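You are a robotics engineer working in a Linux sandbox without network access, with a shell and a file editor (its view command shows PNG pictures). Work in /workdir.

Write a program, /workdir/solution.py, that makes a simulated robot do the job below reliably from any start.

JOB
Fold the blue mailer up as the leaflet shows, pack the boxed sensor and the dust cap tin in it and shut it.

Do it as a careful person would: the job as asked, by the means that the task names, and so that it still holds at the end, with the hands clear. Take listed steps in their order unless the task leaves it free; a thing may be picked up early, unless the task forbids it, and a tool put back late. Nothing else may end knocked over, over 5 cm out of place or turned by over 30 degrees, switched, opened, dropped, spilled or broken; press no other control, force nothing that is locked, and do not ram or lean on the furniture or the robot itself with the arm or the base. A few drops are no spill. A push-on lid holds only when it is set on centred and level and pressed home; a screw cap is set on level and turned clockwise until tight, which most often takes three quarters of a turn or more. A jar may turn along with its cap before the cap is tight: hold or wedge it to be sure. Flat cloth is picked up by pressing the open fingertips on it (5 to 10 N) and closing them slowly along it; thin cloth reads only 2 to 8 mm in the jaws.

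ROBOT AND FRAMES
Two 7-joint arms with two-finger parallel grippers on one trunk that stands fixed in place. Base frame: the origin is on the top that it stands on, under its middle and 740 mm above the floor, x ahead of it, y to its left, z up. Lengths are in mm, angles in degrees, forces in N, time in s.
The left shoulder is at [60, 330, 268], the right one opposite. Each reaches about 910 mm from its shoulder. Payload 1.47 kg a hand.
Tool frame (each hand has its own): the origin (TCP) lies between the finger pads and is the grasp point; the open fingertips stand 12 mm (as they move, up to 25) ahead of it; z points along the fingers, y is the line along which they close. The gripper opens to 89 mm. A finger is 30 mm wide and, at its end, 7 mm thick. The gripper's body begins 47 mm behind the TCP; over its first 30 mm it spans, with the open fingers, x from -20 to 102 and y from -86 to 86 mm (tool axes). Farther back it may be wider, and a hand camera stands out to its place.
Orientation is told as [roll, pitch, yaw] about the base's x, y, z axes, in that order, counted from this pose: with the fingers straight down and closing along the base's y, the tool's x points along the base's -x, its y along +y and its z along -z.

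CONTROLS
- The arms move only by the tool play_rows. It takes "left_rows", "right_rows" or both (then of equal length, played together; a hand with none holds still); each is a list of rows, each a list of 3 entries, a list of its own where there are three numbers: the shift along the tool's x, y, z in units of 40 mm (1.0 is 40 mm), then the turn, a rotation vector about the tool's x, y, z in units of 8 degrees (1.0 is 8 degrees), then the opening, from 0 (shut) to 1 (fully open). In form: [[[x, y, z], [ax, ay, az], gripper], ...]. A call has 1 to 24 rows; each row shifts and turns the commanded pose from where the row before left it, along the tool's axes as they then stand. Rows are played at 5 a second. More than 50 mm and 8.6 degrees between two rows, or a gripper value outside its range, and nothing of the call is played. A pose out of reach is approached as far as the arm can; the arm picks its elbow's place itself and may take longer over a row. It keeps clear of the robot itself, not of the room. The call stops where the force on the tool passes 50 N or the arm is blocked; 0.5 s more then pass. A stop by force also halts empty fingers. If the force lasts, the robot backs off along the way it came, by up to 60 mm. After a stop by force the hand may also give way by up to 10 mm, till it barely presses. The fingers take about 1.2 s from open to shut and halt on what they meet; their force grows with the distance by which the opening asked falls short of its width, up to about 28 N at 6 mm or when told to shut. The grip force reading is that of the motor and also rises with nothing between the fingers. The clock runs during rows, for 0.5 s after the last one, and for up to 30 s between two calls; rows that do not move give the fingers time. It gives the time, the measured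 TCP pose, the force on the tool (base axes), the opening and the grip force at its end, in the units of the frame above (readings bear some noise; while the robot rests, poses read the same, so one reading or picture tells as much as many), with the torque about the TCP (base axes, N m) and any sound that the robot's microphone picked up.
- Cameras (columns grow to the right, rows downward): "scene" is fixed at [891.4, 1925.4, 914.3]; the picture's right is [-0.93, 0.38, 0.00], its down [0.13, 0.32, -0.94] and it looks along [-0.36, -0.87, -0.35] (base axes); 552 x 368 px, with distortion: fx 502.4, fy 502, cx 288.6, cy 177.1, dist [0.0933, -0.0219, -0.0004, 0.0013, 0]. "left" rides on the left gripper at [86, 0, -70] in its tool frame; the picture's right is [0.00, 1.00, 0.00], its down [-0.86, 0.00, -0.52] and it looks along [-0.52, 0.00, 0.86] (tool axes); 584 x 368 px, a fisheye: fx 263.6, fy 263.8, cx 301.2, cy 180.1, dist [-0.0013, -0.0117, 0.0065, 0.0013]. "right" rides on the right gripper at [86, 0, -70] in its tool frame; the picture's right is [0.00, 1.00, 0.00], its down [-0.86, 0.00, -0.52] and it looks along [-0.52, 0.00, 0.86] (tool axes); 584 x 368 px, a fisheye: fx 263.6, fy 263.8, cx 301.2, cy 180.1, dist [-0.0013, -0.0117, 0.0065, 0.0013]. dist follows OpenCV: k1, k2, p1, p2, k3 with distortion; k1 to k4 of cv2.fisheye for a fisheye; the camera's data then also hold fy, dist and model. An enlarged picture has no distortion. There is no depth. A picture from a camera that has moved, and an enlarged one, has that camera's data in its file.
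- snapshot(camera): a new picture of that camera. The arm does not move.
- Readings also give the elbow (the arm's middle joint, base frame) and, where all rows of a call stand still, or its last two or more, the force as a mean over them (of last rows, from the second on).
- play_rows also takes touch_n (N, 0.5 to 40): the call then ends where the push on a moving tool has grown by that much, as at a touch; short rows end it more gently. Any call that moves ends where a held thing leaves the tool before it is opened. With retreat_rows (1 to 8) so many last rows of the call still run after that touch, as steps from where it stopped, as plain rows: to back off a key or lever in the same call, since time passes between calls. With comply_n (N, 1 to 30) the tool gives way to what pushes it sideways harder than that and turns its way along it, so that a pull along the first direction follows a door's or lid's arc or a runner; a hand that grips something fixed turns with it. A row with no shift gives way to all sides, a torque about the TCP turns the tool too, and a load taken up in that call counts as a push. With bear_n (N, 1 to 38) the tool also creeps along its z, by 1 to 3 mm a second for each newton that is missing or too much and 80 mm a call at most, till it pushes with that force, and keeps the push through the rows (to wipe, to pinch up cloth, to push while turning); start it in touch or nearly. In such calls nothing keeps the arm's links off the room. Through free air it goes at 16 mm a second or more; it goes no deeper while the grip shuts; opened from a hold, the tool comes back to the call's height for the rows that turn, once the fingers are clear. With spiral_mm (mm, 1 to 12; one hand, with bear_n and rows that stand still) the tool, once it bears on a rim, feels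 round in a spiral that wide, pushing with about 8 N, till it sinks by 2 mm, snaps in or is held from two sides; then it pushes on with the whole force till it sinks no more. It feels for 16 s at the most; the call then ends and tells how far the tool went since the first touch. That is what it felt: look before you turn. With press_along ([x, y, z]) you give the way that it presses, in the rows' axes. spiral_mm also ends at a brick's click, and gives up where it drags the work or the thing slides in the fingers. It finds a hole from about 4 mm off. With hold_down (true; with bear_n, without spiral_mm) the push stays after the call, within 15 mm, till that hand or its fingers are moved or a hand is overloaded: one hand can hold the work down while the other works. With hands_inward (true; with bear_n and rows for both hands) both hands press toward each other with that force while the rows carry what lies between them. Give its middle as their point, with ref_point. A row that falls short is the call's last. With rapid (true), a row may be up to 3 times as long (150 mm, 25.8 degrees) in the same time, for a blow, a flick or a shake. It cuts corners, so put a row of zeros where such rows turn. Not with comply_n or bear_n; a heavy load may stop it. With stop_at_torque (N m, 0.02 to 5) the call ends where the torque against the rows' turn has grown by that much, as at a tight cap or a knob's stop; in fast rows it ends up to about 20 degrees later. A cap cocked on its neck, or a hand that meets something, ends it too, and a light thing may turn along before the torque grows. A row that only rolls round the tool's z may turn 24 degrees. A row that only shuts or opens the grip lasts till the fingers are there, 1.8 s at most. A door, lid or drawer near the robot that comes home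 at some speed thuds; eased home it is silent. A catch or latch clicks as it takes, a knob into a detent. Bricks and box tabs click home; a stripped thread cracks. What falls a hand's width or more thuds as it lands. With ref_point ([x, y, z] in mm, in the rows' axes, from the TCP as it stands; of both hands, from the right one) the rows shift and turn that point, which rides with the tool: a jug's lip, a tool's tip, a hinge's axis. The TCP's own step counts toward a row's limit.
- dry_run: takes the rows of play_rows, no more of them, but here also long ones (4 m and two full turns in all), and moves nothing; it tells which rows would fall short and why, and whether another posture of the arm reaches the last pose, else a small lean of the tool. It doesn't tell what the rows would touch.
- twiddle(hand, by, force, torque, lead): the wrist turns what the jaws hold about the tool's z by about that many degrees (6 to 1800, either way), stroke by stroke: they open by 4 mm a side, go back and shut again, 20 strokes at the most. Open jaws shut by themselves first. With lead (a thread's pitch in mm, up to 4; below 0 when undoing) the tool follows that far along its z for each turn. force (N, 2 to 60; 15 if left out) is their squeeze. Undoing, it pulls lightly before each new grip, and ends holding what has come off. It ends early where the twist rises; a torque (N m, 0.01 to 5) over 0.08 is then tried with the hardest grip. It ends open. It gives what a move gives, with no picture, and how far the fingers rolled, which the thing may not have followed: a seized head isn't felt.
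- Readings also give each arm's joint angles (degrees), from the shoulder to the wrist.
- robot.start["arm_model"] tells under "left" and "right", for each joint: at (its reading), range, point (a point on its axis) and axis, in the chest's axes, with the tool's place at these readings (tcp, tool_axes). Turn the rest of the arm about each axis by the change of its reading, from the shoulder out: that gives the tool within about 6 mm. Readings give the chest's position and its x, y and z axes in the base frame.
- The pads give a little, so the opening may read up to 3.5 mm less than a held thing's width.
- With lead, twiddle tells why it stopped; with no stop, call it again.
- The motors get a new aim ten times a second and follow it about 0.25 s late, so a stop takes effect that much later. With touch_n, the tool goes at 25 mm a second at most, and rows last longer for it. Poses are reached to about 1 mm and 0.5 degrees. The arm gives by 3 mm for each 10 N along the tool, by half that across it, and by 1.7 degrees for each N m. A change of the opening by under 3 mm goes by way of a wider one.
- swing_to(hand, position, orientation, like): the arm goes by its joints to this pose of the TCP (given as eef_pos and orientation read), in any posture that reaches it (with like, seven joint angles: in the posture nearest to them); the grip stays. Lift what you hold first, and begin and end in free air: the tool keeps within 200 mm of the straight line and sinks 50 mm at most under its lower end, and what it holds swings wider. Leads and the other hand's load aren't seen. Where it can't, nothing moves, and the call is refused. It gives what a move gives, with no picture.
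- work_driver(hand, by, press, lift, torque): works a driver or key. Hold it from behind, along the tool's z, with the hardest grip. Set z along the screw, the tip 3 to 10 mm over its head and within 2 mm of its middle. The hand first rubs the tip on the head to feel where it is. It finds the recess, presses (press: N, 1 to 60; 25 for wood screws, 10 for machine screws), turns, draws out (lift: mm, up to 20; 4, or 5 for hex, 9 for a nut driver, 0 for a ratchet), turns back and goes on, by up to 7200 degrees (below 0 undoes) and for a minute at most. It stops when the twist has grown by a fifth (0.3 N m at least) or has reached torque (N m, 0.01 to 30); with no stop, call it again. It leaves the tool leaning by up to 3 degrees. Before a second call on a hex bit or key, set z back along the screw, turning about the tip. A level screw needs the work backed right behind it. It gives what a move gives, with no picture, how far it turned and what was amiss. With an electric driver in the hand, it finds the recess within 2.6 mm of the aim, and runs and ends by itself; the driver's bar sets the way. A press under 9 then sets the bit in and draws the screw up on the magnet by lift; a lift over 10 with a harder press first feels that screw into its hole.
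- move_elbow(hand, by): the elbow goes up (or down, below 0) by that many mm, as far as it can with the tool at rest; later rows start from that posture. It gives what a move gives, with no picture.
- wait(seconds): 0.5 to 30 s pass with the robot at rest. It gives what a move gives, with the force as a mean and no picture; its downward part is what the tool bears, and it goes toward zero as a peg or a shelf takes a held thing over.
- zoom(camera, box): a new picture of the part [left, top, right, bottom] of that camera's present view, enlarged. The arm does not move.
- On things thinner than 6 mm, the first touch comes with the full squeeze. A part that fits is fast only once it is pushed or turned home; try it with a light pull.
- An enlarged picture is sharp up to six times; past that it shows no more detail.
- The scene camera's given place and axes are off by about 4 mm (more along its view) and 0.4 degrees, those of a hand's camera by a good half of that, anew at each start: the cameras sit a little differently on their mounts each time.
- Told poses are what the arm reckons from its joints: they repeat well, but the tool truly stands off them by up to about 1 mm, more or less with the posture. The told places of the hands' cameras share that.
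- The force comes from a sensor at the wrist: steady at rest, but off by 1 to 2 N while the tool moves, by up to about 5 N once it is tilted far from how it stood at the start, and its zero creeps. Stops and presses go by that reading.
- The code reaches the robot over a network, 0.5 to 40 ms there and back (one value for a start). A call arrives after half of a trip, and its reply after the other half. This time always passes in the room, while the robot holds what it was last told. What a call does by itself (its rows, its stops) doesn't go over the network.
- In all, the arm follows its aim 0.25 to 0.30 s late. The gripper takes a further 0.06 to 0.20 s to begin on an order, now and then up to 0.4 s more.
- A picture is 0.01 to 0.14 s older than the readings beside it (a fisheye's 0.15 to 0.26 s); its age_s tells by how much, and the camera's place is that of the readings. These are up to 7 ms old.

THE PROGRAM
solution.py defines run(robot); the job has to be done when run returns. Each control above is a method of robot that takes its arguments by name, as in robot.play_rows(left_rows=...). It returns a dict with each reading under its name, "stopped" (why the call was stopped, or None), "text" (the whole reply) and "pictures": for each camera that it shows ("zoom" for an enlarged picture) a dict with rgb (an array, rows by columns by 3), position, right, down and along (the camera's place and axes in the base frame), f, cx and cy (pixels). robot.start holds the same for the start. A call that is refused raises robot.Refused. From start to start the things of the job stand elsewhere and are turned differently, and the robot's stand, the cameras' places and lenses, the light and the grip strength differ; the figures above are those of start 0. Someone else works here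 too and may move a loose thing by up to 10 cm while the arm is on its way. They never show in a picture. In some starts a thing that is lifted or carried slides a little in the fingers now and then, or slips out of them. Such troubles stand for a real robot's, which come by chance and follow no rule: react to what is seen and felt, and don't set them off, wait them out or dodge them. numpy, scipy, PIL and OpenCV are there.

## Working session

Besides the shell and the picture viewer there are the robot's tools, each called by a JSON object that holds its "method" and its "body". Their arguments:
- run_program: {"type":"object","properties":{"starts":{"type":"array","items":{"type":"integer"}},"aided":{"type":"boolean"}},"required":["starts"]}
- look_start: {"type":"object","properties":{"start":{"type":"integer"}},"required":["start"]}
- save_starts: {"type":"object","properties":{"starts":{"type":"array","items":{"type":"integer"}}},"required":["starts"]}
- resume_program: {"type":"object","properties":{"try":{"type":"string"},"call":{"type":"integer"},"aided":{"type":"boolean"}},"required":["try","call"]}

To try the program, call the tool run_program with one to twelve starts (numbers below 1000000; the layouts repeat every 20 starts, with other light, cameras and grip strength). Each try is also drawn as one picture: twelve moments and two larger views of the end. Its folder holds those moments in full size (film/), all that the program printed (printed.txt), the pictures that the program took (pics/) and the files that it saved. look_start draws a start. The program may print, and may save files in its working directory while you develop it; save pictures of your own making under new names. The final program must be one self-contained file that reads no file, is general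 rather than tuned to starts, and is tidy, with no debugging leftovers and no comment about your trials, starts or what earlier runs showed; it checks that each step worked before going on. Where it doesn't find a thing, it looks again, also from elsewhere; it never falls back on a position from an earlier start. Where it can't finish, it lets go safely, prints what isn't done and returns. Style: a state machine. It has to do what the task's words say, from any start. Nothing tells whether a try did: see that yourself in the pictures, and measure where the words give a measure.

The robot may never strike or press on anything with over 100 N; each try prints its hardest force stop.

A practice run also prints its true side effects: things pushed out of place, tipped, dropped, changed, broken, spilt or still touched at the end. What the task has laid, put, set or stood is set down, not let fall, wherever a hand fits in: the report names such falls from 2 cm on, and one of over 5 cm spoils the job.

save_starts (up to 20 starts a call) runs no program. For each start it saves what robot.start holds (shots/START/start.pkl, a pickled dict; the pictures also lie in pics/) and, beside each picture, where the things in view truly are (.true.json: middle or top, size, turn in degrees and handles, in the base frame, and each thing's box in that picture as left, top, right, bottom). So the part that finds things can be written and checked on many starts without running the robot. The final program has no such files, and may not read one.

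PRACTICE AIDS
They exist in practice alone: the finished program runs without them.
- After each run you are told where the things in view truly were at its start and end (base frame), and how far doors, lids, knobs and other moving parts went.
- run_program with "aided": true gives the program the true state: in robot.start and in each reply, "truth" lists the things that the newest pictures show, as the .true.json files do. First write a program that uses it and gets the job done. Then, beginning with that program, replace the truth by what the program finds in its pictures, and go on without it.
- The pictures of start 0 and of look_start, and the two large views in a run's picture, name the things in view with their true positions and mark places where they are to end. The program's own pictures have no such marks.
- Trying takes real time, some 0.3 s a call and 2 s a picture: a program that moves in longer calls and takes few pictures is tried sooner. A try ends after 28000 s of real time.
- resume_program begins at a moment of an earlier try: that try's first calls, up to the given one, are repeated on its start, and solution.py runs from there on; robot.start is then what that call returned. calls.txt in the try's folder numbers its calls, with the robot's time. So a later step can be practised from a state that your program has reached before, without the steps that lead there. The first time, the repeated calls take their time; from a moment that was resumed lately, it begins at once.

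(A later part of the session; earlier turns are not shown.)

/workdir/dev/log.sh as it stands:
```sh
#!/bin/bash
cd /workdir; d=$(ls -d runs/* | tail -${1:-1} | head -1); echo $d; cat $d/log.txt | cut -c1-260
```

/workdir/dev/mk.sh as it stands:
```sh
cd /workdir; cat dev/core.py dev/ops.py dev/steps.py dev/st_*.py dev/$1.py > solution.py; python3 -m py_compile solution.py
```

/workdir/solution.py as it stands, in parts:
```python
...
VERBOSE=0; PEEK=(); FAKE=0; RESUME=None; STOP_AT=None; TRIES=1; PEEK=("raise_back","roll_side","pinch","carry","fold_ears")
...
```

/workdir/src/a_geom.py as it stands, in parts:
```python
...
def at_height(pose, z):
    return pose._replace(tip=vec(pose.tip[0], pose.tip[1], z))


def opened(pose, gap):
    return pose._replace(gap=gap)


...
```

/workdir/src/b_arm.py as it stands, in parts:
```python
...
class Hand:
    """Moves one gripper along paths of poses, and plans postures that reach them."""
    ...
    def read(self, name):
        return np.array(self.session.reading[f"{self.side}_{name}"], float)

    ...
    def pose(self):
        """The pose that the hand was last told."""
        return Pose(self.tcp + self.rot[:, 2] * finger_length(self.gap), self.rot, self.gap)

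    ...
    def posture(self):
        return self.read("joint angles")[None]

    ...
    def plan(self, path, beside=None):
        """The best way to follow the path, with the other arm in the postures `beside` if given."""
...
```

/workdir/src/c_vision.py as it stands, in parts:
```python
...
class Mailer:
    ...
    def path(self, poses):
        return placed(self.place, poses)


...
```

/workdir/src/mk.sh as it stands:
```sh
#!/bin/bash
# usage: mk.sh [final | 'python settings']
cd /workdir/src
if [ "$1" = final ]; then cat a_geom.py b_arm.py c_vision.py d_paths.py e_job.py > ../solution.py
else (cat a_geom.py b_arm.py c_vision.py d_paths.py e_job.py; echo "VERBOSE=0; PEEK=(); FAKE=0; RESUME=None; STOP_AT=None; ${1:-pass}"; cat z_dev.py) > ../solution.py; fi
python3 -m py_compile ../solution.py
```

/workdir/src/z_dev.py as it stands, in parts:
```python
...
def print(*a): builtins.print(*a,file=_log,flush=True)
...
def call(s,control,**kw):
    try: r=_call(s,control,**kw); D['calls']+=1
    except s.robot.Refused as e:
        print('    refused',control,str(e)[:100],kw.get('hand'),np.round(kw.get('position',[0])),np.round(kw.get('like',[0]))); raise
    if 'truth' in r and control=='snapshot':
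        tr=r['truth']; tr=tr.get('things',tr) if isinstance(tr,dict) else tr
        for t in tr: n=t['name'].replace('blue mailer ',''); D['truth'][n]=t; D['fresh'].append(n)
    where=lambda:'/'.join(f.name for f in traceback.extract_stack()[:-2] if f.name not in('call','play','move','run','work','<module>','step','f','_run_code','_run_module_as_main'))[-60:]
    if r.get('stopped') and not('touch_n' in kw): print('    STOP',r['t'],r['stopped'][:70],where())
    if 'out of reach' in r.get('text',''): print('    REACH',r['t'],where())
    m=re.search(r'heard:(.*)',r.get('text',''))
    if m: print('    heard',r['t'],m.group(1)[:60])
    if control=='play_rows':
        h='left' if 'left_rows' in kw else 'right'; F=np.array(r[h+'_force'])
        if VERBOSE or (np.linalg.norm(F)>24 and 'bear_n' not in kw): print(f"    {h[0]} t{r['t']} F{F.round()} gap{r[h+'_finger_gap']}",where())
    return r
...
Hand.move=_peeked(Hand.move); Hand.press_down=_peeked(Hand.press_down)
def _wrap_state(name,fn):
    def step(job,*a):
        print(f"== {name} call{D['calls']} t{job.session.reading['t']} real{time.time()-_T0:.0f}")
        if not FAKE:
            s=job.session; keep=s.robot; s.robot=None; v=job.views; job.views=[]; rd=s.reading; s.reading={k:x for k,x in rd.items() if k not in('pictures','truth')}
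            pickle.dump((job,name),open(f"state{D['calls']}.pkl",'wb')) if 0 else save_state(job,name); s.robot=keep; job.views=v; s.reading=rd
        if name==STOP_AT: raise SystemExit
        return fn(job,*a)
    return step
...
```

{"method": "run_program", "body": {"starts": [0,7,12,13], "aided": true}}

```text
start 0: the program ran to its end; ended at 79 s after 58 calls; force stops 0; side effects: none; picture: runs/034_start0/film.png
truly, at the start (base frame, mm): blue mailer middle [199.0, 81.0, 2.0], turned 126.0 degrees; boxed sensor middle [225.0, -218.0, 10.0], turned -41.0 degrees; blue mailer inside top [196.0, 79.0, 3.0], turned 126.0 degrees; dust cap tin middle [240.0, -320.0, 9.0], turned -59.0 degrees; blue mailer left front ear middle [330.0, 42.0, 2.0], turned to -0.0 degrees (shut 90.0, open 0.0); blue mailer left wall top middle [289.0, -42.0, 2.0], turned to 0.0 degrees (shut 90.0, open 0.0); blue mailer left outer wall middle [269.0, -15.0, 2.0], turned to -0.0 degrees (shut 90.0, open 0.0); blue mailer left inner wall middle [309.0, -69.0, 2.0], turned to 0.0 degrees (shut 90.0, open 0.0); blue mailer front wall middle [267.0, 131.0, 2.0], turned to 0.0 degrees (shut 90.0, open 0.0); blue mailer left back ear middle [196.0, -55.0, 2.0], turned to 0.0 degrees (shut 90.0, open 0.0); blue mailer back wall middle [131.0, 32.0, 2.0], turned to -0.0 degrees (shut 90.0, open 0.0); blue mailer right front ear middle [202.0, 218.0, 2.0], turned to -0.0 degrees (shut 90.0, open 0.0); blue mailer right outer wall middle [129.0, 178.0, 2.0], turned to -0.0 degrees (shut 90.0, open 0.0); blue mailer left lid wing middle [123.0, -97.0, 2.0], turned to 0.0 degrees (shut 90.0, open 0.0); blue mailer right wall top middle [110.0, 205.0, 2.0],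 turned to 0.0 degrees (shut 90.0, open 0.0); blue mailer lid middle [65.0, -16.0, 2.0], turned to -0.0 degrees (shut 90.0, open 0.0)
truly, at the end (base frame, mm): blue mailer middle [199.0, 81.0, 2.0], turned 126.0 degrees; boxed sensor middle [299.0, -279.0, 10.0], turned 0.0 degrees; blue mailer inside top [196.0, 79.0, 3.0], turned 126.0 degrees; dust cap tin middle [290.0, -371.0, 9.0], turned -60.0 degrees; blue mailer right back ear middle [69.0, 121.0, 2.0], turned to 0.0 degrees (shut 90.0, open 0.0); blue mailer back wall middle [131.0, 32.0, 2.0], turned to -0.0 degrees (shut 90.0, open 0.0); blue mailer right outer wall middle [129.0, 178.0, 2.0], turned to -0.0 degrees (shut 90.0, open 0.0); blue mailer right lid wing middle [6.0, 64.0, 2.0], turned to 0.0 degrees (shut 90.0, open 0.0); blue mailer lid middle [65.0, -16.0, 2.0], turned to -0.0 degrees (shut 90.0, open 0.0); blue mailer right wall top middle [110.0, 205.0, 2.0], turned to 0.0 degrees (shut 90.0, open 0.0); blue mailer right inner wall middle [90.0, 232.0, 2.0], turned to 0.0 degrees (shut 90.0, open 0.0); blue mailer right front ear middle [202.0, 218.0, 2.0], turned to -0.0 degrees (shut 90.0, open 0.0); blue mailer front wall middle [267.0, 131.0, 2.0], turned to 0.0 degrees (shut 90.0, open 0.0); blue mailer left back ear middle [196.0, -55.0, 2.0], turned to 0.0 degrees (shut 90.0, open 0.0); blue mailer left lid wing middle [123.0, -97.0, 2.0], turned to 0.0 degrees (shut 90.0, open 0.0); blue mailer tuck flap middle [1.0, -63.0, 2.0], turned to -0.0 degrees (shut 90.0, open 0.0)
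truly, parts that move: blue mailer left front ear turns from 90 (shut) to 0 (open) degrees: -0 at the start, -0 to -0 on the way, -0 at the end; blue mailer left wall top turns from 90 (shut) to 0 (open) degrees: 0 at the start, 0 to 0 on the way, 0 at the end; blue mailer left outer wall turns from 90 (shut) to 0 (open) degrees: -0 at the start, -0 to -0 on the way, -0 at the end; blue mailer left inner wall turns from 90 (shut) to 0 (open) degrees: 0 at the start, 0 to 0 on the way, 0 at the end; blue mailer front wall turns from 90 (shut) to 0 (open) degrees: 0 at the start, 0 to 0 on the way, 0 at the end; blue mailer left back ear turns from 90 (shut) to 0 (open) degrees: 0 at the start, 0 to 0 on the way, 0 at the end; blue mailer back wall turns from 90 (shut) to 0 (open) degrees: -0 at the start, -0 to -0 on the way, -0 at the end; blue mailer right front ear turns from 90 (shut) to 0 (open) degrees: -0 at the start, -0 to -0 on the way, -0 at the end

start 7: the program ran to its end; ended at 381 s after 285 calls; force stops 1, the hardest at 50 N; side effects: none; picture: runs/034_start7/film.png
truly, at the start (base frame, mm): blue mailer middle [326.0, 239.0, 2.0], turned 129.0 degrees; boxed sensor middle [319.0, -157.0, 10.0], turned 97.0 degrees; blue mailer inside top [322.0, 236.0, 3.0], turned 129.0 degrees; dust cap tin middle [347.0, 10.0, 9.0], turned -101.0 degrees; blue mailer right front ear middle [322.0, 375.0, 2.0], turned to -0.0 degrees (shut 90.0, open 0.0); blue mailer front wall middle [391.0, 291.0, 2.0], turned to 0.0 degrees (shut 90.0, open 0.0); blue mailer left inner wall middle [442.0, 94.0, 2.0], turned to 0.0 degrees (shut 90.0, open 0.0); blue mailer right outer wall middle [251.0, 332.0, 2.0], turned to -0.0 degrees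 (shut 90.0, open 0.0); blue mailer right wall top middle [230.0, 358.0, 2.0], turned to 0.0 degrees (shut 90.0, open 0.0); blue mailer left front ear middle [458.0, 206.0, 2.0], turned to -0.0 degrees (shut 90.0, open 0.0); blue mailer left wall top middle [421.0, 120.0, 2.0], turned to -0.0 degrees (shut 90.0, open 0.0); blue mailer right inner wall middle [209.0, 384.0, 2.0], turned to 0.0 degrees (shut 90.0, open 0.0); blue mailer left back ear middle [329.0, 103.0, 2.0], turned to 0.0 degrees (shut 90.0, open 0.0); blue mailer left outer wall middle [400.0, 146.0, 2.0], turned to -0.0 degrees (shut 90.0, open 0.0); blue mailer left lid wing middle [258.0, 57.0, 2.0], turned to 0.0 degrees (shut 90.0, open 0.0); blue mailer right back ear middle [193.0, 272.0, 2.0], turned to 0.0 degrees (shut 90.0, open 0.0)
truly, at the end (base frame, mm): blue mailer middle [259.0, 33.0, 2.0], turned 110.0 degrees; boxed sensor middle [297.0, -279.0, 10.0], turned 0.0 degrees; blue mailer inside top [256.0, 32.0, 3.0], turned 110.0 degrees; dust cap tin middle [290.0, -372.0, 9.0], turned -99.0 degrees; blue mailer left inner wall middle [296.0, -64.0, 68.0], turned to 70.7 degrees (shut 90.0, open 0.0); blue mailer left lid wing middle [239.0, -81.0, 115.0], turned to 0.1 degrees (shut 90.0, open 0.0); blue mailer left wall top middle [305.0, -88.0, 50.0], turned to 31.5 degrees (shut 90.0, open 0.0); blue mailer left front ear middle [322.0, -34.0, 34.0], turned to 91.0 degrees (shut 90.0, open 0.0); blue mailer right front ear middle [279.0, 156.0, 30.0], turned to -5.5 degrees (shut 90.0, open 0.0); blue mailer left outer wall middle [297.0, -69.0, 24.0], turned to 48.1 degrees (shut 90.0, open 0.0); blue mailer left back ear middle [261.0, -59.0, 32.0], turned to 84.4 degrees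 (shut 90.0, open 0.0); blue mailer front wall middle [315.0, 54.0, 31.0], turned to 79.9 degrees (shut 90.0, open 0.0); blue mailer lid middle [204.0, 12.0, 114.0], turned to -1.4 degrees (shut 90.0, open 0.0); blue mailer tuck flap middle [200.0, 11.0, 193.0], turned to 0.9 degrees (shut 90.0, open 0.0); blue mailer right lid wing middle [170.0, 106.0, 115.0], turned to 0.8 degrees (shut 90.0, open 0.0); blue mailer right outer wall middle [218.0, 145.0, 2.0], turned to -0.0 degrees (shut 90.0, open 0.0)
truly, parts that move: blue mailer right front ear turns from 90 (shut) to 0 (open) degrees: -0 at the start, -17.1 to -0 on the way, -5.5 at the end; blue mailer front wall turns from 90 (shut) to 0 (open) degrees: 0 at the start, 0 to 144.1 on the way, 79.9 at the end; blue mailer left inner wall turns from 90 (shut) to 0 (open) degrees: 0 at the start, 0 to 122.1 on the way, 70.7 at the end; blue mailer right outer wall turns from 90 (shut) to 0 (open) degrees: -0 at the start, -0.1 to 3.7 on the way, -0 at the end; blue mailer right wall top turns from 90 (shut) to 0 (open) degrees: 0 at the start, -0.8 to 1.6 on the way, 1.1 at the end; blue mailer left front ear turns from 90 (shut) to 0 (open) degrees: -0 at the start, -17.1 to 158.1 on the way, 91 at the end; blue mailer left wall top turns from 90 (shut) to 0 (open) degrees: -0 at the start, -0 to 59.6 on the way, 31.5 at the end; blue mailer right inner wall turns from 90 (shut) to 0 (open) degrees: 0 at the start, 0 to 1.3 on the way, 1.3 at the end

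start 12: the program ran to its end; ended at 88 s after 59 calls; force stops 0; side effects: none; picture: runs/034_start12/film.png
truly, at the start (base frame, mm): blue mailer middle [272.0, 335.0, 2.0], turned 100.0 degrees; boxed sensor middle [227.0, -124.0, 10.0], turned 170.0 degrees; blue mailer inside top [268.0, 334.0, 3.0], turned 100.0 degrees; dust cap tin middle [258.0, -5.0, 9.0], turned 157.0 degrees; blue mailer right front ear middle [335.0, 456.0, 2.0], turned to -0.0 degrees (shut 90.0, open 0.0); blue mailer right wall top middle [246.0, 486.0, 2.0], turned to 0.0 degrees (shut 90.0, open 0.0); blue mailer right inner wall middle [240.0, 518.0, 2.0], turned to 0.0 degrees (shut 90.0, open 0.0); blue mailer right outer wall middle [252.0, 452.0, 2.0], turned to -0.0 degrees (shut 90.0, open 0.0); blue mailer front wall middle [354.0, 349.0, 2.0], turned to 0.0 degrees (shut 90.0, open 0.0); blue mailer left inner wall middle [304.0, 151.0, 2.0], turned to 0.0 degrees (shut 90.0, open 0.0); blue mailer right back ear middle [172.0, 428.0, 2.0], turned to 0.0 degrees (shut 90.0, open 0.0); blue mailer left wall top middle [298.0, 184.0, 2.0], turned to 0.0 degrees (shut 90.0, open 0.0); blue mailer left front ear middle [372.0, 242.0, 2.0], turned to -0.0 degrees (shut 90.0, open 0.0); blue mailer left outer wall middle [292.0, 218.0, 2.0], turned to -0.0 degrees (shut 90.0, open 0.0); blue mailer back wall middle [189.0, 321.0, 2.0], turned to -0.0 degrees (shut 90.0, open 0.0)
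truly, at the end (base frame, mm): blue mailer middle [272.0, 335.0, 2.0], turned 100.0 degrees; boxed sensor middle [297.0, -280.0, 10.0], turned -180.0 degrees; blue mailer inside top [268.0, 334.0, 3.0], turned 100.0 degrees; dust cap tin middle [291.0, -371.0, 9.0], turned 157.0 degrees; blue mailer back wall middle [189.0, 321.0, 2.0], turned to -0.0 degrees (shut 90.0, open 0.0); blue mailer left back ear middle [209.0, 214.0, 2.0], turned to 0.0 degrees (shut 90.0, open 0.0); blue mailer left outer wall middle [292.0, 218.0, 2.0], turned to -0.0 degrees (shut 90.0, open 0.0); blue mailer left lid wing middle [124.0, 209.0, 2.0], turned to 0.0 degrees (shut 90.0, open 0.0); blue mailer lid middle [108.0, 307.0, 2.0], turned to -0.0 degrees (shut 90.0, open 0.0); blue mailer left wall top middle [298.0, 184.0, 2.0], turned to 0.0 degrees (shut 90.0, open 0.0); blue mailer left inner wall middle [304.0, 151.0, 2.0], turned to 0.0 degrees (shut 90.0, open 0.0); blue mailer left front ear middle [372.0, 242.0, 2.0], turned to -0.0 degrees (shut 90.0, open 0.0); blue mailer front wall middle [354.0, 349.0, 2.0], turned to 0.0 degrees (shut 90.0, open 0.0); blue mailer right back ear middle [172.0, 428.0, 2.0], turned to 0.0 degrees (shut 90.0, open 0.0); blue mailer right lid wing middle [91.0, 404.0, 2.0], turned to 0.0 degrees (shut 90.0, open 0.0); blue mailer right outer wall middle [252.0, 452.0, 2.0], turned to -0.0 degrees (shut 90.0, open 0.0)
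truly, parts that move: blue mailer right front ear turns from 90 (shut) to 0 (open) degrees: -0 at the start, -0 to -0 on the way, -0 at the end; blue mailer right wall top turns from 90 (shut) to 0 (open) degrees: 0 at the start, 0 to 0 on the way, 0 at the end; blue mailer right inner wall turns from 90 (shut) to 0 (open) degrees: 0 at the start, 0 to 0 on the way, 0 at the end; blue mailer right outer wall turns from 90 (shut) to 0 (open) degrees: -0 at the start, -0 to -0 on the way, -0 at the end; blue mailer front wall turns from 90 (shut) to 0 (open) degrees: 0 at the start, 0 to 0 on the way, 0 at the end; blue mailer left inner wall turns from 90 (shut) to 0 (open) degrees: 0 at the start, 0 to 0 on the way, 0 at the end; blue mailer right back ear turns from 90 (shut) to 0 (open) degrees: 0 at the start, 0 to 0 on the way, 0 at the end; blue mailer left wall top turns from 90 (shut) to 0 (open) degrees: 0 at the start, 0 to 0 on the way, 0 at the end

start 13: the program ran to its end; ended at 84 s after 59 calls; force stops 0; side effects: none; picture: runs/034_start13/film.png
truly, at the start (base frame, mm): blue mailer middle [205.0, 85.0, 2.0], turned 107.0 degrees; boxed sensor middle [188.0, -208.0, 10.0], turned 163.0 degrees; blue mailer inside top [202.0, 84.0, 3.0], turned 107.0 degrees; dust cap tin middle [101.0, -92.0, 11.0], turned -47.0 degrees; blue mailer front wall middle [285.0, 110.0, 2.0], turned to -0.0 degrees (shut 90.0, open 0.0); blue mailer right front ear middle [252.0, 213.0, 2.0], turned to -0.0 degrees (shut 90.0, open 0.0); blue mailer left inner wall middle [261.0, -93.0, 2.0], turned to 0.0 degrees (shut 90.0, open 0.0); blue mailer left front ear middle [317.0, 6.0, 2.0], turned to -0.0 degrees (shut 90.0, open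 0.0); blue mailer left wall top middle [251.0, -61.0, 2.0], turned to 0.0 degrees (shut 90.0, open 0.0); blue mailer left outer wall middle [241.0, -29.0, 2.0], turned to 0.0 degrees (shut 90.0, open 0.0); blue mailer right outer wall middle [170.0, 198.0, 2.0], turned to -0.0 degrees (shut 90.0, open 0.0); blue mailer right wall top middle [160.0, 231.0, 2.0], turned to 0.0 degrees (shut 90.0, open 0.0); blue mailer left back ear middle [159.0, -43.0, 2.0], turned to 0.0 degrees (shut 90.0, open 0.0); blue mailer right inner wall middle [150.0, 263.0, 2.0], turned to 0.0 degrees (shut 90.0, open 0.0); blue mailer back wall middle [125.0, 60.0, 2.0], turned to -0.0 degrees (shut 90.0, open 0.0); blue mailer right back ear middle [94.0, 164.0, 2.0], turned to 0.0 degrees (shut 90.0, open 0.0)
truly, at the end (base frame, mm): blue mailer middle [205.0, 85.0, 2.0], turned 107.0 degrees; boxed sensor middle [297.0, -280.0, 10.0], turned 180.0 degrees; blue mailer inside top [202.0, 84.0, 3.0], turned 107.0 degrees; dust cap tin middle [291.0, -372.0, 9.0], turned -46.0 degrees; blue mailer right back ear middle [94.0, 164.0, 2.0], turned to 0.0 degrees (shut 90.0, open 0.0); blue mailer back wall middle [125.0, 60.0, 2.0], turned to -0.0 degrees (shut 90.0, open 0.0); blue mailer right lid wing middle [17.0, 130.0, 2.0], turned to 0.0 degrees (shut 90.0, open 0.0); blue mailer lid middle [47.0, 35.0, 2.0], turned to 0.0 degrees (shut 90.0, open 0.0); blue mailer right outer wall middle [170.0, 198.0, 2.0], turned to 0.0 degrees (shut 90.0, open 0.0); blue mailer right wall top middle [160.0, 231.0, 2.0], turned to 0.0 degrees (shut 90.0, open 0.0); blue mailer right inner wall middle [150.0, 263.0, 2.0], turned to 0.0 degrees (shut 90.0, open 0.0); blue mailer left back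 ear middle [159.0, -43.0, 2.0], turned to 0.0 degrees (shut 90.0, open 0.0); blue mailer tuck flap middle [-28.0, 12.0, 2.0], turned to -0.0 degrees (shut 90.0, open 0.0); blue mailer right front ear middle [252.0, 213.0, 2.0], turned to -0.0 degrees (shut 90.0, open 0.0); blue mailer front wall middle [285.0, 110.0, 2.0], turned to 0.0 degrees (shut 90.0, open 0.0); blue mailer left lid wing middle [76.0, -60.0, 2.0], turned to -0.0 degrees (shut 90.0, open 0.0)
truly, parts that move: blue mailer front wall turns from 90 (shut) to 0 (open) degrees: -0 at the start, -0 to -0 on the way, 0 at the end; blue mailer right front ear turns from 90 (shut) to 0 (open) degrees: -0 at the start, -0 to -0 on the way, -0 at the end; blue mailer left inner wall turns from 90 (shut) to 0 (open) degrees: 0 at the start, 0 to 0 on the way, -0 at the end; blue mailer left front ear turns from 90 (shut) to 0 (open) degrees: -0 at the start, -0 to -0 on the way, -0 at the end; blue mailer left wall top turns from 90 (shut) to 0 (open) degrees: 0 at the start, 0 to 0 on the way, -0 at the end; blue mailer left outer wall turns from 90 (shut) to 0 (open) degrees: 0 at the start, 0 to 0 on the way, -0 at the end; blue mailer right outer wall turns from 90 (shut) to 0 (open) degrees: -0 at the start, -0 to -0 on the way, 0 at the end; blue mailer right wall top turns from 90 (shut) to 0 (open) degrees: 0 at the start, 0 to 0 on the way, 0 at the end
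```

```bash
cd /workdir; for s in 0 12 13; do echo "#### $s"; tail -5 runs/034_start$s/log.txt | cut -c1-170; done; sed -n '/== raise the back/,$p' runs/034_start7/log.txt | cut -c1-170
```

```text
#### 0
  L2 t76 [198.  82. 126.] err[ 1.2 -0.1 -0. ] ag0.98 d0.4 
    REACH 79.5 raise_front/go/travel
Could not raise the front wall: the right hand did not get to its work.
Not done: raise the front wall, set the front wall, raise the back wall, fold the left ears, lock the left wall, fold the right ears, lock the right wall, pack the sensor
end t 79.5 real 104
#### 12
  L2 t82 [270. 335. 100.] err[ 0.4  2.  -0.3] ag0.98 d0.3 
    REACH 88.1 raise_front/go/travel
Could not raise the front wall: the right hand did not get to its work.
Not done: raise the front wall, set the front wall, raise the back wall, fold the left ears, lock the left wall, fold the right ears, lock the right wall, pack the sensor
end t 88.1 real 114
#### 13
    REACH 83.4 raise_front/go/travel
    REACH 84.2 raise_front/go/travel
Could not raise the front wall: the right hand did not get to its work.
Not done: raise the front wall, set the front wall, raise the back wall, fold the left ears, lock the left wall, fold the right ears, lock the right wall, pack the sensor
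end t 84.2 real 110
== raise the back wall call109 t165.3 real279
   <lever.move(self.mailer.path(entry[1:]), rest F[-0.  0.  0.] g0 z7> t173 [ 255.  102. -175.] f70 fe+-6 fe--6
   <holder.move(self.mailer.path([Pose(vec(grip. F[ 0. -0.  0.] g0 z10> t178 [ 273.  110. -176.] f85 fe+-6 fe--6
   <holder.press_down(33, hold=True) F[ 9. -8. 32.] g0 z2> t180 [ 273.  110. -176.] f85 b8 l6 fe+-6 fe--6
  L10 t181 [275. 109. 183.] err[-2.3  1.4 -0.8] ag0.86 d1.3 f90/85 b7/8 l8/6 fe+-7/-6 fe--7/-6
   <lever.move(self.mailer.path([under_lid(a) fo F[ 1.  1. -0.] g0 z174> t185 [ 273.  109. -177.] f85 b68 l9 t2 fe+-6 fe--6
   <lever.move(self.mailer.path([under_lid(a) fo F[-0. -0. -0.] g0 z87> t186 [ 273.  109. -177.] f85 b36 l2 fe+-6 fe--6
   <holder.move(self.mailer.path([flap])) F[ 0. -1. -0.] g62 z7> t194 [ 272.  111. -177.] f85 b35 fe+-6
   <holder.press_down(33, hold=True) F[-2. -5. 32.] g67 z3> t196 [ 272.  111. -177.] f85 b35 fe+-6
  L11 t197 [275. 109. 183.] err[-2.8  1.3 -0.4] ag0.58 d2.2 f92/85 b35/35 l8/2 fe+-7/-6 fe--7
   <lever.move(self.mailer.path(rise), step=30) F[0. 1. 2.] g0 z38> t203 [ 272.  111. -177.] f85 b128 fe+-6
   <lever.move(self.mailer.path(push), step=15) F[2. 8. 9.] g0 z33> t204 [ 272.  111. -177.] f85 b139 fe+-6 be+-4
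   <lever.press_down(18, rows=10) F[ 4.  4. 16.] g0 z28> t206 [ 272.  111. -177.] f85 b146 fe+-6 be+-20
   <lever.move(self.mailer.path(back[:-1]), step F[ 0.  1. -0.] g0 z41> t221 [ 272.  111. -177.] f85 b88 fe+-6 be+-13 be--13
  L12 t222 [275. 111. 183.] err[-2.8  0.1  0.4] ag0.85 d1.5 f92/85 b82/88 l8/1 fe+-7/-6 be+-10/-13 fe--7 be--10/-13
   <lever.move(self.mailer.path(back[-1:] + [shi F[ 0.  0. -0.] g0 z178> t225 [ 272.  111. -177.] f85 b88 fe+-6 be+-13 be--13
    STOP 226.3 stopped in row 3 (left hand): the held thing left the tool; the comman raise_back
   <holder.move([shifted(holder.pose, UP * 15),  F[ 0. -0. -0.] g61 z129> t228 [ 272.  111. -177.] f85 b88 fe+-6 be+-13 be--13
== fold the left ears call153 t227.7 real425
  L13 t229 [274. 111. 183.] err[-1.6  0.   0.4] ag0.94 d0.3 f89/85 b88/88 l3/1 fe+-5/-6 be+-11/-13 fe--7 be--16/-13
  L14 t240 [274. 111. 183.] err[-1.7 -0.3  0.1] ag0.90 d0.3 f90/85 b89/88 fe+-5/-6 be+-11/-13 fe--1/-6 be--13
   <hand.move(path[:2]) F[ 0. -0. -0.] g44 z35> t242 [ 272.  111. -177.] f85 b88 fe+-6 be+-13 fe--6
   <hand.move(path[2:3], rest=3) F[0. 0. 2.] g3 z36> t245 [ 272.  111. -177.] f90 b87 fe+-6 be+-13 fe--6
   <hand.move(path[3:]) F[0. 0. 2.] g3 z36> t246 [ 272.  111. -177.] f90 b87 fe+-6 be+-13 fe--6
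   <hand.move(carry_path(places, grip), step=25, F[ 0.  0. -0.] g3 z36> t250 [259.  32. 110.] f90 b81 fe+-6 be+-13 fe--6
  L15 t252 [262.  30. 110.] err[-1.8 -1.3 -0.1] ag0.88 d0.4 f92/90 b84/81 fe+-5/-6 be+-11/-13 fe--3/-6 be--13
   <hand.move(fold[:2]) F[-1.  1.  0.] g0 z9> t258 [260.  31. 110.] f90 b81 fe+-6 be+-13 be--13
   <hand.move(fold[2:], step=15) F[-1. -1.  0.] g0 z20> t262 [259.  32. 110.] f90 b74 fe+-6 fe--6 be-147
   <hand.move(back, step=25) F[-0.  0. -0.] g0 z45> t268 [259.  32. 110.] f90 b73 fe+-6 be+-13 fe--6 be-84
   <hand.move(fold[:2]) F[-0.  0. -0.] g0 z9> t270 [260.  32. 110.] f90 b73 fe+-6 be+-13 fe--6
   <hand.move(fold[2:], step=15) F[-1.  2. -1.] g0 z20> t274 [260.  32. 110.] f90 b73 fe+-6 be+-13 fe-158 be-84
   <hand.move(back, step=25) F[-0.  0. -0.] g0 z45> t280 [260.  32. 110.] f90 b73 fe+-6 be+-13 fe-91 be-84
  L16 t281 [259.  32. 110.] err[ 0.3  0.9 -0.2] ag0.70 d0.4 f92/90 b76/73 l-2 fe+-4/-6 be+-14/-13 fe-90/91 be-90/84
== lock the left wall call194 t281.3 real557
   <hand.move([above]) F[-1.  0. -0.] g0 z90> t284 [260.  32. 110.] f90 b73 fe+-6 be+-13 fe-91 be-84
   <hand.move([on_ear], step=5) F[-1.  0.  0.] g0 z64> t286 [260.  32. 110.] f90 b73 fe+-6 fe-91 be-84
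   <hand.press_down(10, rows=10) F[-1. -3.  9.] g0 z56> t288 [259.  32. 110.] f90 b77 fe+-6 fe-91 be-85
   <hand.move([above], step=15) F[-0.  0. -0.] g0 z85> t290 [259.  32. 110.] f90 b76 fe+-6 be+-13 fe-91 be-83
   <hand.move(entry[:2]) F[-1.  0. -0.] g0 z7> t292 [259.  32. 110.] f90 b76 fe+-6 be+-13 fe-91
   <hand.move(entry[2:]) F[-0.  0. -0.] g0 z8> t295 [260.  33. 110.] f84 b76 fe+-6 be+-12 o+4 fe-91 be-83
   <hand.move(rise, step=20) F[-1.  0. -1.] g0 z105> t299 [259.  32. 110.] f90 b76 fe+-6 be+-12 fe-91 be-87 o-82 t-6 i-5
   <hand.move(roll, step=10) F[1. 0. 2.] g36 z28> t303 [259.  31. 110.] f90 b76 fe+-6 fe-91 be-91 o-89 t-60 i-86
   <hand.move([pose], rest=2) F[1. 2. 6.] g22 z23> t305 [259.  31. 110.] f90 b77 fe+-6 fe-91 be-89 o-89 t-54 i-108
   <hand.move([pose], rest=2) F[4. 1. 3.] g19 z22> t307 [260.  31. 110.] f90 b77 fe+-6 fe-91 be-89 o-90 t-53 i-113
   <hand.move([pose], rest=2) F[ 3. -1.  1.] g16 z22> t308 [259.  30. 110.] f90 b78 fe+-6 fe-90 be-89 o-90 t-54 i-116
   <hand.move([pose], rest=2) F[ 4. -0. -0.] g11 z21> t310 [260.  30. 110.] f90 b78 fe+-6 fe-90 be-90 o-90 t-55 i-122
   <hand.press_down(force, rows=8) F[1. 0. 9.] g10 z13> t312 [260.  31. 111.] f90 b79 fe+-6 be+-12 fe-90 be-90 o-90 t-57 i-122
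   <hand.move([at_height(hand.pose, 80)]) F[-1.  1.  0.] g36 z76> t315 [259.  32. 110.] f90 b79 fe+-6 fe-90 be-84 o-59 t-32 i-75
   <hand.move([top], rest=2) F[-1.  1. -0.] g0 z76> t316 [259.  32. 110.] f90 b79 fe+-6 fe-90 be-84 o-51 t-32 i-74
   <hand.move([at_height(top, 68)]) F[-1.  2.  6.] g0 z66> t317 [259.  32. 110.] f90 b79 fe+-6 fe-90 be-87 o-50 t-36 i-82
   <hand.press_down(force, rows=8) F[ 0.  6. 14.] g0 z66> t320 [260.  32. 110.] f90 b79 fe+-6 fe-90 be-90 o-52 t-36 i-82
   <hand.move([at_height(top, 90)]) F[-1.  0. -0.] g0 z84> t320 [259.  32. 110.] f90 b79 fe+-6 fe-90 be-84 o-51 t-32 i-71
   <hand.move([at_height(roll[-1], 90), roll[-1] F[ 2. -1.  7.] g43 z32> t322 [260.  32. 110.] f90 b86 fe+-6 fe-90 be-134 o-63 t-38 i-80
   <hand.move([pose], rest=2) F[ 6. -1.  8.] g36 z27> t324 [260.  31. 110.] f90 b84 fe+-6 fe-87 be-116 o-57 t-37 i-83
   <hand.move([pose], rest=2) F[ 7.  0. 10.] g36 z28> t325 [260.  30. 110.] f90 b84 fe+-6 fe-87 be-115 o-56 t-36 i-84
   <hand.move([pose], rest=2) F[ 6.  1. 13.] g33 z28> t326 [260.  30. 111.] f90 b83 fe+-6 fe-86 be-111 o-52 t-36 i-84
   <hand.move([pose], rest=2) F[ 7.  1. 12.] g33 z28> t327 [260.  30. 111.] f89 b83 fe+-6 fe-86 be-110 o-51 t-36 i-84
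   <hand.press_down(force, rows=8) F[ 6.  5. 21.] g33 z28> t330 [260.  30. 111.] f89 b83 fe+-6 fe-89 be-110 o-51 t-34 i-87
    STOP 338.6 stopped in row 2 (right hand): the held thing left the tool; the comma roll_side
   <hand.move([at_height(hand.pose, 80)]) F[-0.  0. -0.] g36 z80> t340 [259.  32. 110.] f90 b84 fe+-6 fe-91 be-84 o-42 t-32 i-71
   <hand.move([top], rest=2) F[-0.  0.  0.] g0 z80> t342 [259.  32. 110.] f90 b83 fe+-6 fe-91 be-84 o-45 t-33 i-75
   <hand.move([at_height(top, 68)]) F[-0. -0.  0.] g0 z68> t342 [259.  32. 110.] f90 b83 fe+-6 fe-91 be-84 o-45 t-36 i-84
   <hand.press_down(force, rows=8) F[ 1.  9. 23.] g0 z65> t345 [260.  32. 110.] f90 b84 fe+-6 fe-91 be-92 o-48 t-36 i-84
   <hand.move([at_height(top, 90)]) F[-1.  0. -0.] g0 z81> t345 [259.  32. 110.] f90 b84 fe+-6 fe-91 be-84 o-47 t-32 i-72
   <hand.move([at_height(roll[-1], 90), roll[-1] F[ 0. -1.  7.] g43 z33> t347 [259.  32. 110.] f90 b86 fe+-6 fe-92 be-128 o-62 t-35 i-84
   <hand.move([pose], rest=2) F[-1.  1.  8.] g34 z26> t349 [260.  31. 110.] f90 b86 fe+-6 fe-87 be-88 o-51 t-34 i-86
   <hand.move([pose], rest=2) F[ 2. -0.  9.] g33 z26> t350 [260.  31. 110.] f90 b86 fe+-6 fe-87 be-83 o-49 t-35 i-86
   <hand.move([pose], rest=2) F[ 3. -2.  6.] g33 z26> t351 [260.  31. 110.] f90 b86 fe+-6 fe-87 be-83 o-48 t-35 i-86
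   <hand.move([pose], rest=2) F[ 2. -1.  6.] g30 z24> t353 [260.  31. 110.] f90 b87 fe+-6 fe-87 be-82 o-43 t-35 i-87
    STOP 354.3 stopped in row 4 (right hand): the held thing left the tool; the comma roll_side/press_down
   <hand.press_down(force, rows=8) F[-2.  2.  4.] g30 z24> t354 [260.  32. 110.] f90 b87 fe+-6 fe-87 be-83 o-42 t-40 i-82
   <hand.move([at_height(hand.pose, 80)]) F[-1.  1.  0.] g37 z79> t367 [259.  31. 110.] f90 b87 fe+-6 fe-91 be-84 o-44 t-32 i-71
   <hand.move([top], rest=2) F[-1.  0.  0.] g0 z79> t368 [259.  32. 110.] f90 b87 fe+-6 fe-91 be-84 o-44 t-33 i-75
   <hand.move([at_height(top, 68)]) F[-0.  1.  0.] g0 z67> t369 [259.  32. 110.] f90 b87 fe+-6 fe-91 be-84 o-44 t-36 i-84
   <hand.press_down(force, rows=8) F[-2. 10. 27.] g0 z64> t371 [260.  32. 110.] f90 b87 fe+-6 fe-91 be-91 o-46 t-34 i-88
   <hand.move([at_height(top, 90)]) F[-1.  1. -0.] g0 z80> t372 [259.  32. 110.] f90 b86 fe+-6 fe-91 be-84 o-46 t-33 i-74
    STOP 374.4 stopped in row 7 (right hand): the force on the tool passed its limit  roll_side
Could not lock the left wall: the right hand was stopped: stopped in row 7 (right hand): the force on the tool passed its limit at 50 N (the readings are from after the s
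Not done: lock the left wall, fold the right ears, lock the right wall, pack the sensor, pack the tin, fold the right wing, fold the tuck flap, fold the left wing, shut t
end t 381.4 real 811
```

```bash
cd /workdir; python3 - <<'E'
s=open('src/z_dev.py').read()
s=s.replace("print('    REACH',r['t'],where())","print('    REACH',r['t'],where(),[l[:200] for l in r['text'].split('\\n') if 'reach' in l],[np.round(r[h+'_joint angles']) for h in('left','right') if h+'_rows' in kw],[np.round(r[h+'_eef_pos']) for h in('left','right') if h+'_rows' in kw])")
s=s.replace("def _wrap_state(","""_travel=Hand.travel
def travel(h,path,height):
    if VERBOSE: 
        p=h.plan([opened(at_height(path[0],max(height,path[0].tip[2])),h.gap)]+list(path),h.other.posture); print('    travel',h.side,h.pose.tip,h.posture[0].round(),'->',path[0].tip,round(p.score),None if p.postures is None else p.postures[0].round())
    _travel(h,path,height)
    if VERBOSE: print('    arrived',h.posture[0].round())
Hand.travel=travel
def _wrap_state(""",1)
open('src/z_dev.py','w').write(s)
E
grep "==" runs/034_start0/log.txt runs/034_start12/log.txt;  src/mk.sh 'TRIES=1; VERBOSE=1; RESUME=("034_start0",53); STOP_AT="set the front wall"'
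```

```text
runs/034_start0/log.txt:== find the things call0 t0.0 real0
runs/034_start0/log.txt:== make room call23 t35.9 real43
runs/034_start0/log.txt:== raise the front wall call53 t74.6 real96
runs/034_start12/log.txt:== find the things call0 t0.0 real0
runs/034_start12/log.txt:== make room call23 t40.8 real48
runs/034_start12/log.txt:== raise the front wall call53 t80.8 real103
```

{"method": "resume_program", "body": {"try": "034_start0", "call": 53, "aided": true}}

```text
start 0: the program ran to its end; ended at 79 s after 5 calls; force stops 0; side effects: none; picture: runs/035_start0/film.png
truly, at the start (base frame, mm): blue mailer middle [199.0, 81.0, 2.0], turned 126.0 degrees; boxed sensor middle [225.0, -218.0, 10.0], turned -41.0 degrees; blue mailer inside top [196.0, 79.0, 3.0], turned 126.0 degrees; dust cap tin middle [240.0, -320.0, 9.0], turned -59.0 degrees; blue mailer left front ear middle [330.0, 42.0, 2.0], turned to -0.0 degrees (shut 90.0, open 0.0); blue mailer left wall top middle [289.0, -42.0, 2.0], turned to 0.0 degrees (shut 90.0, open 0.0); blue mailer left outer wall middle [269.0, -15.0, 2.0], turned to -0.0 degrees (shut 90.0, open 0.0); blue mailer left inner wall middle [309.0, -69.0, 2.0], turned to 0.0 degrees (shut 90.0, open 0.0); blue mailer front wall middle [267.0, 131.0, 2.0], turned to 0.0 degrees (shut 90.0, open 0.0); blue mailer left back ear middle [196.0, -55.0, 2.0], turned to 0.0 degrees (shut 90.0, open 0.0); blue mailer back wall middle [131.0, 32.0, 2.0], turned to -0.0 degrees (shut 90.0, open 0.0); blue mailer right front ear middle [202.0, 218.0, 2.0], turned to -0.0 degrees (shut 90.0, open 0.0); blue mailer right outer wall middle [129.0, 178.0, 2.0], turned to -0.0 degrees (shut 90.0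, open 0.0); blue mailer left lid wing middle [123.0, -97.0, 2.0], turned to 0.0 degrees (shut 90.0, open 0.0); blue mailer right wall top middle [110.0, 205.0, 2.0], turned to 0.0 degrees (shut 90.0, open 0.0); blue mailer lid middle [65.0, -16.0, 2.0], turned to -0.0 degrees (shut 90.0, open 0.0)
truly, at the end (base frame, mm): blue mailer middle [199.0, 81.0, 2.0], turned 126.0 degrees; boxed sensor middle [299.0, -279.0, 10.0], turned 0.0 degrees; blue mailer inside top [196.0, 79.0, 3.0], turned 126.0 degrees; dust cap tin middle [290.0, -371.0, 9.0], turned -60.0 degrees; blue mailer right back ear middle [69.0, 121.0, 2.0], turned to 0.0 degrees (shut 90.0, open 0.0); blue mailer back wall middle [131.0, 32.0, 2.0], turned to -0.0 degrees (shut 90.0, open 0.0); blue mailer right outer wall middle [129.0, 178.0, 2.0], turned to -0.0 degrees (shut 90.0, open 0.0); blue mailer right lid wing middle [6.0, 64.0, 2.0], turned to 0.0 degrees (shut 90.0, open 0.0); blue mailer lid middle [65.0, -16.0, 2.0], turned to -0.0 degrees (shut 90.0, open 0.0); blue mailer right wall top middle [110.0, 205.0, 2.0], turned to 0.0 degrees (shut 90.0, open 0.0); blue mailer right inner wall middle [90.0, 232.0, 2.0], turned to 0.0 degrees (shut 90.0, open 0.0); blue mailer right front ear middle [202.0, 218.0, 2.0], turned to -0.0 degrees (shut 90.0, open 0.0); blue mailer front wall middle [267.0, 131.0, 2.0], turned to 0.0 degrees (shut 90.0, open 0.0); blue mailer left back ear middle [196.0, -55.0, 2.0], turned to 0.0 degrees (shut 90.0, open 0.0); blue mailer left lid wing middle [123.0, -97.0, 2.0], turned to 0.0 degrees (shut 90.0, open 0.0); blue mailer tuck flap middle [1.0, -63.0, 2.0], turned to -0.0 degrees (shut 90.0, open 0.0)
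truly, parts that move: blue mailer left front ear turns from 90 (shut) to 0 (open) degrees: -0 at the start, -0 to -0 on the way, -0 at the end; blue mailer left wall top turns from 90 (shut) to 0 (open) degrees: 0 at the start, 0 to 0 on the way, 0 at the end; blue mailer left outer wall turns from 90 (shut) to 0 (open) degrees: -0 at the start, -0 to -0 on the way, -0 at the end; blue mailer left inner wall turns from 90 (shut) to 0 (open) degrees: 0 at the start, 0 to 0 on the way, 0 at the end; blue mailer front wall turns from 90 (shut) to 0 (open) degrees: 0 at the start, 0 to 0 on the way, 0 at the end; blue mailer left back ear turns from 90 (shut) to 0 (open) degrees: 0 at the start, 0 to 0 on the way, 0 at the end; blue mailer back wall turns from 90 (shut) to 0 (open) degrees: -0 at the start, -0 to -0 on the way, -0 at the end; blue mailer right front ear turns from 90 (shut) to 0 (open) degrees: -0 at the start, -0 to -0 on the way, -0 at the end
```

```bash
cd /workdir; sh dev/log.sh
```

```text
runs/035_start0
== raise the front wall call53 t74.6 real92
  L1 t76 [199.  82. 126.] err[ 1.4 -0.5 -0.1] ag0.98 d0.4 
    travel right [ 296. -280.  110.] [  7. -17.   2. 150.   4.  69.   6.] -> [101.3 123.   91.1] 20 [ 96.  23.   5. 104. -31.  83.  53.]
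    r t76.7 F[0. 0. 0.] gap58.0 raise_front/go/travel/travel
    REACH 79.3 raise_front/go/travel/travel ['right hand out of reach, approached as far as the arm can: row 10 (row 10: the arm would meet the other arm; short by 45.0 mm and 8.0 degrees)'] [array([ 48.,  24.,  55., 113., -40.,  87.,  65.])] [array([110.,  88
    r t79.3 F[ 0. -0.  0.] gap58.0 raise_front/go/travel/travel
Could not raise the front wall: the right hand did not get to its work.
Not done: raise the front wall, set the front wall, raise the back wall, fold the left ears, lock the left wall, fold the right ears, lock the right wall, pack the sensor, pack the tin, fold the right wing, fold the tuck flap, fold the left wing, shut the lid.
end t 79.3 real 100
```

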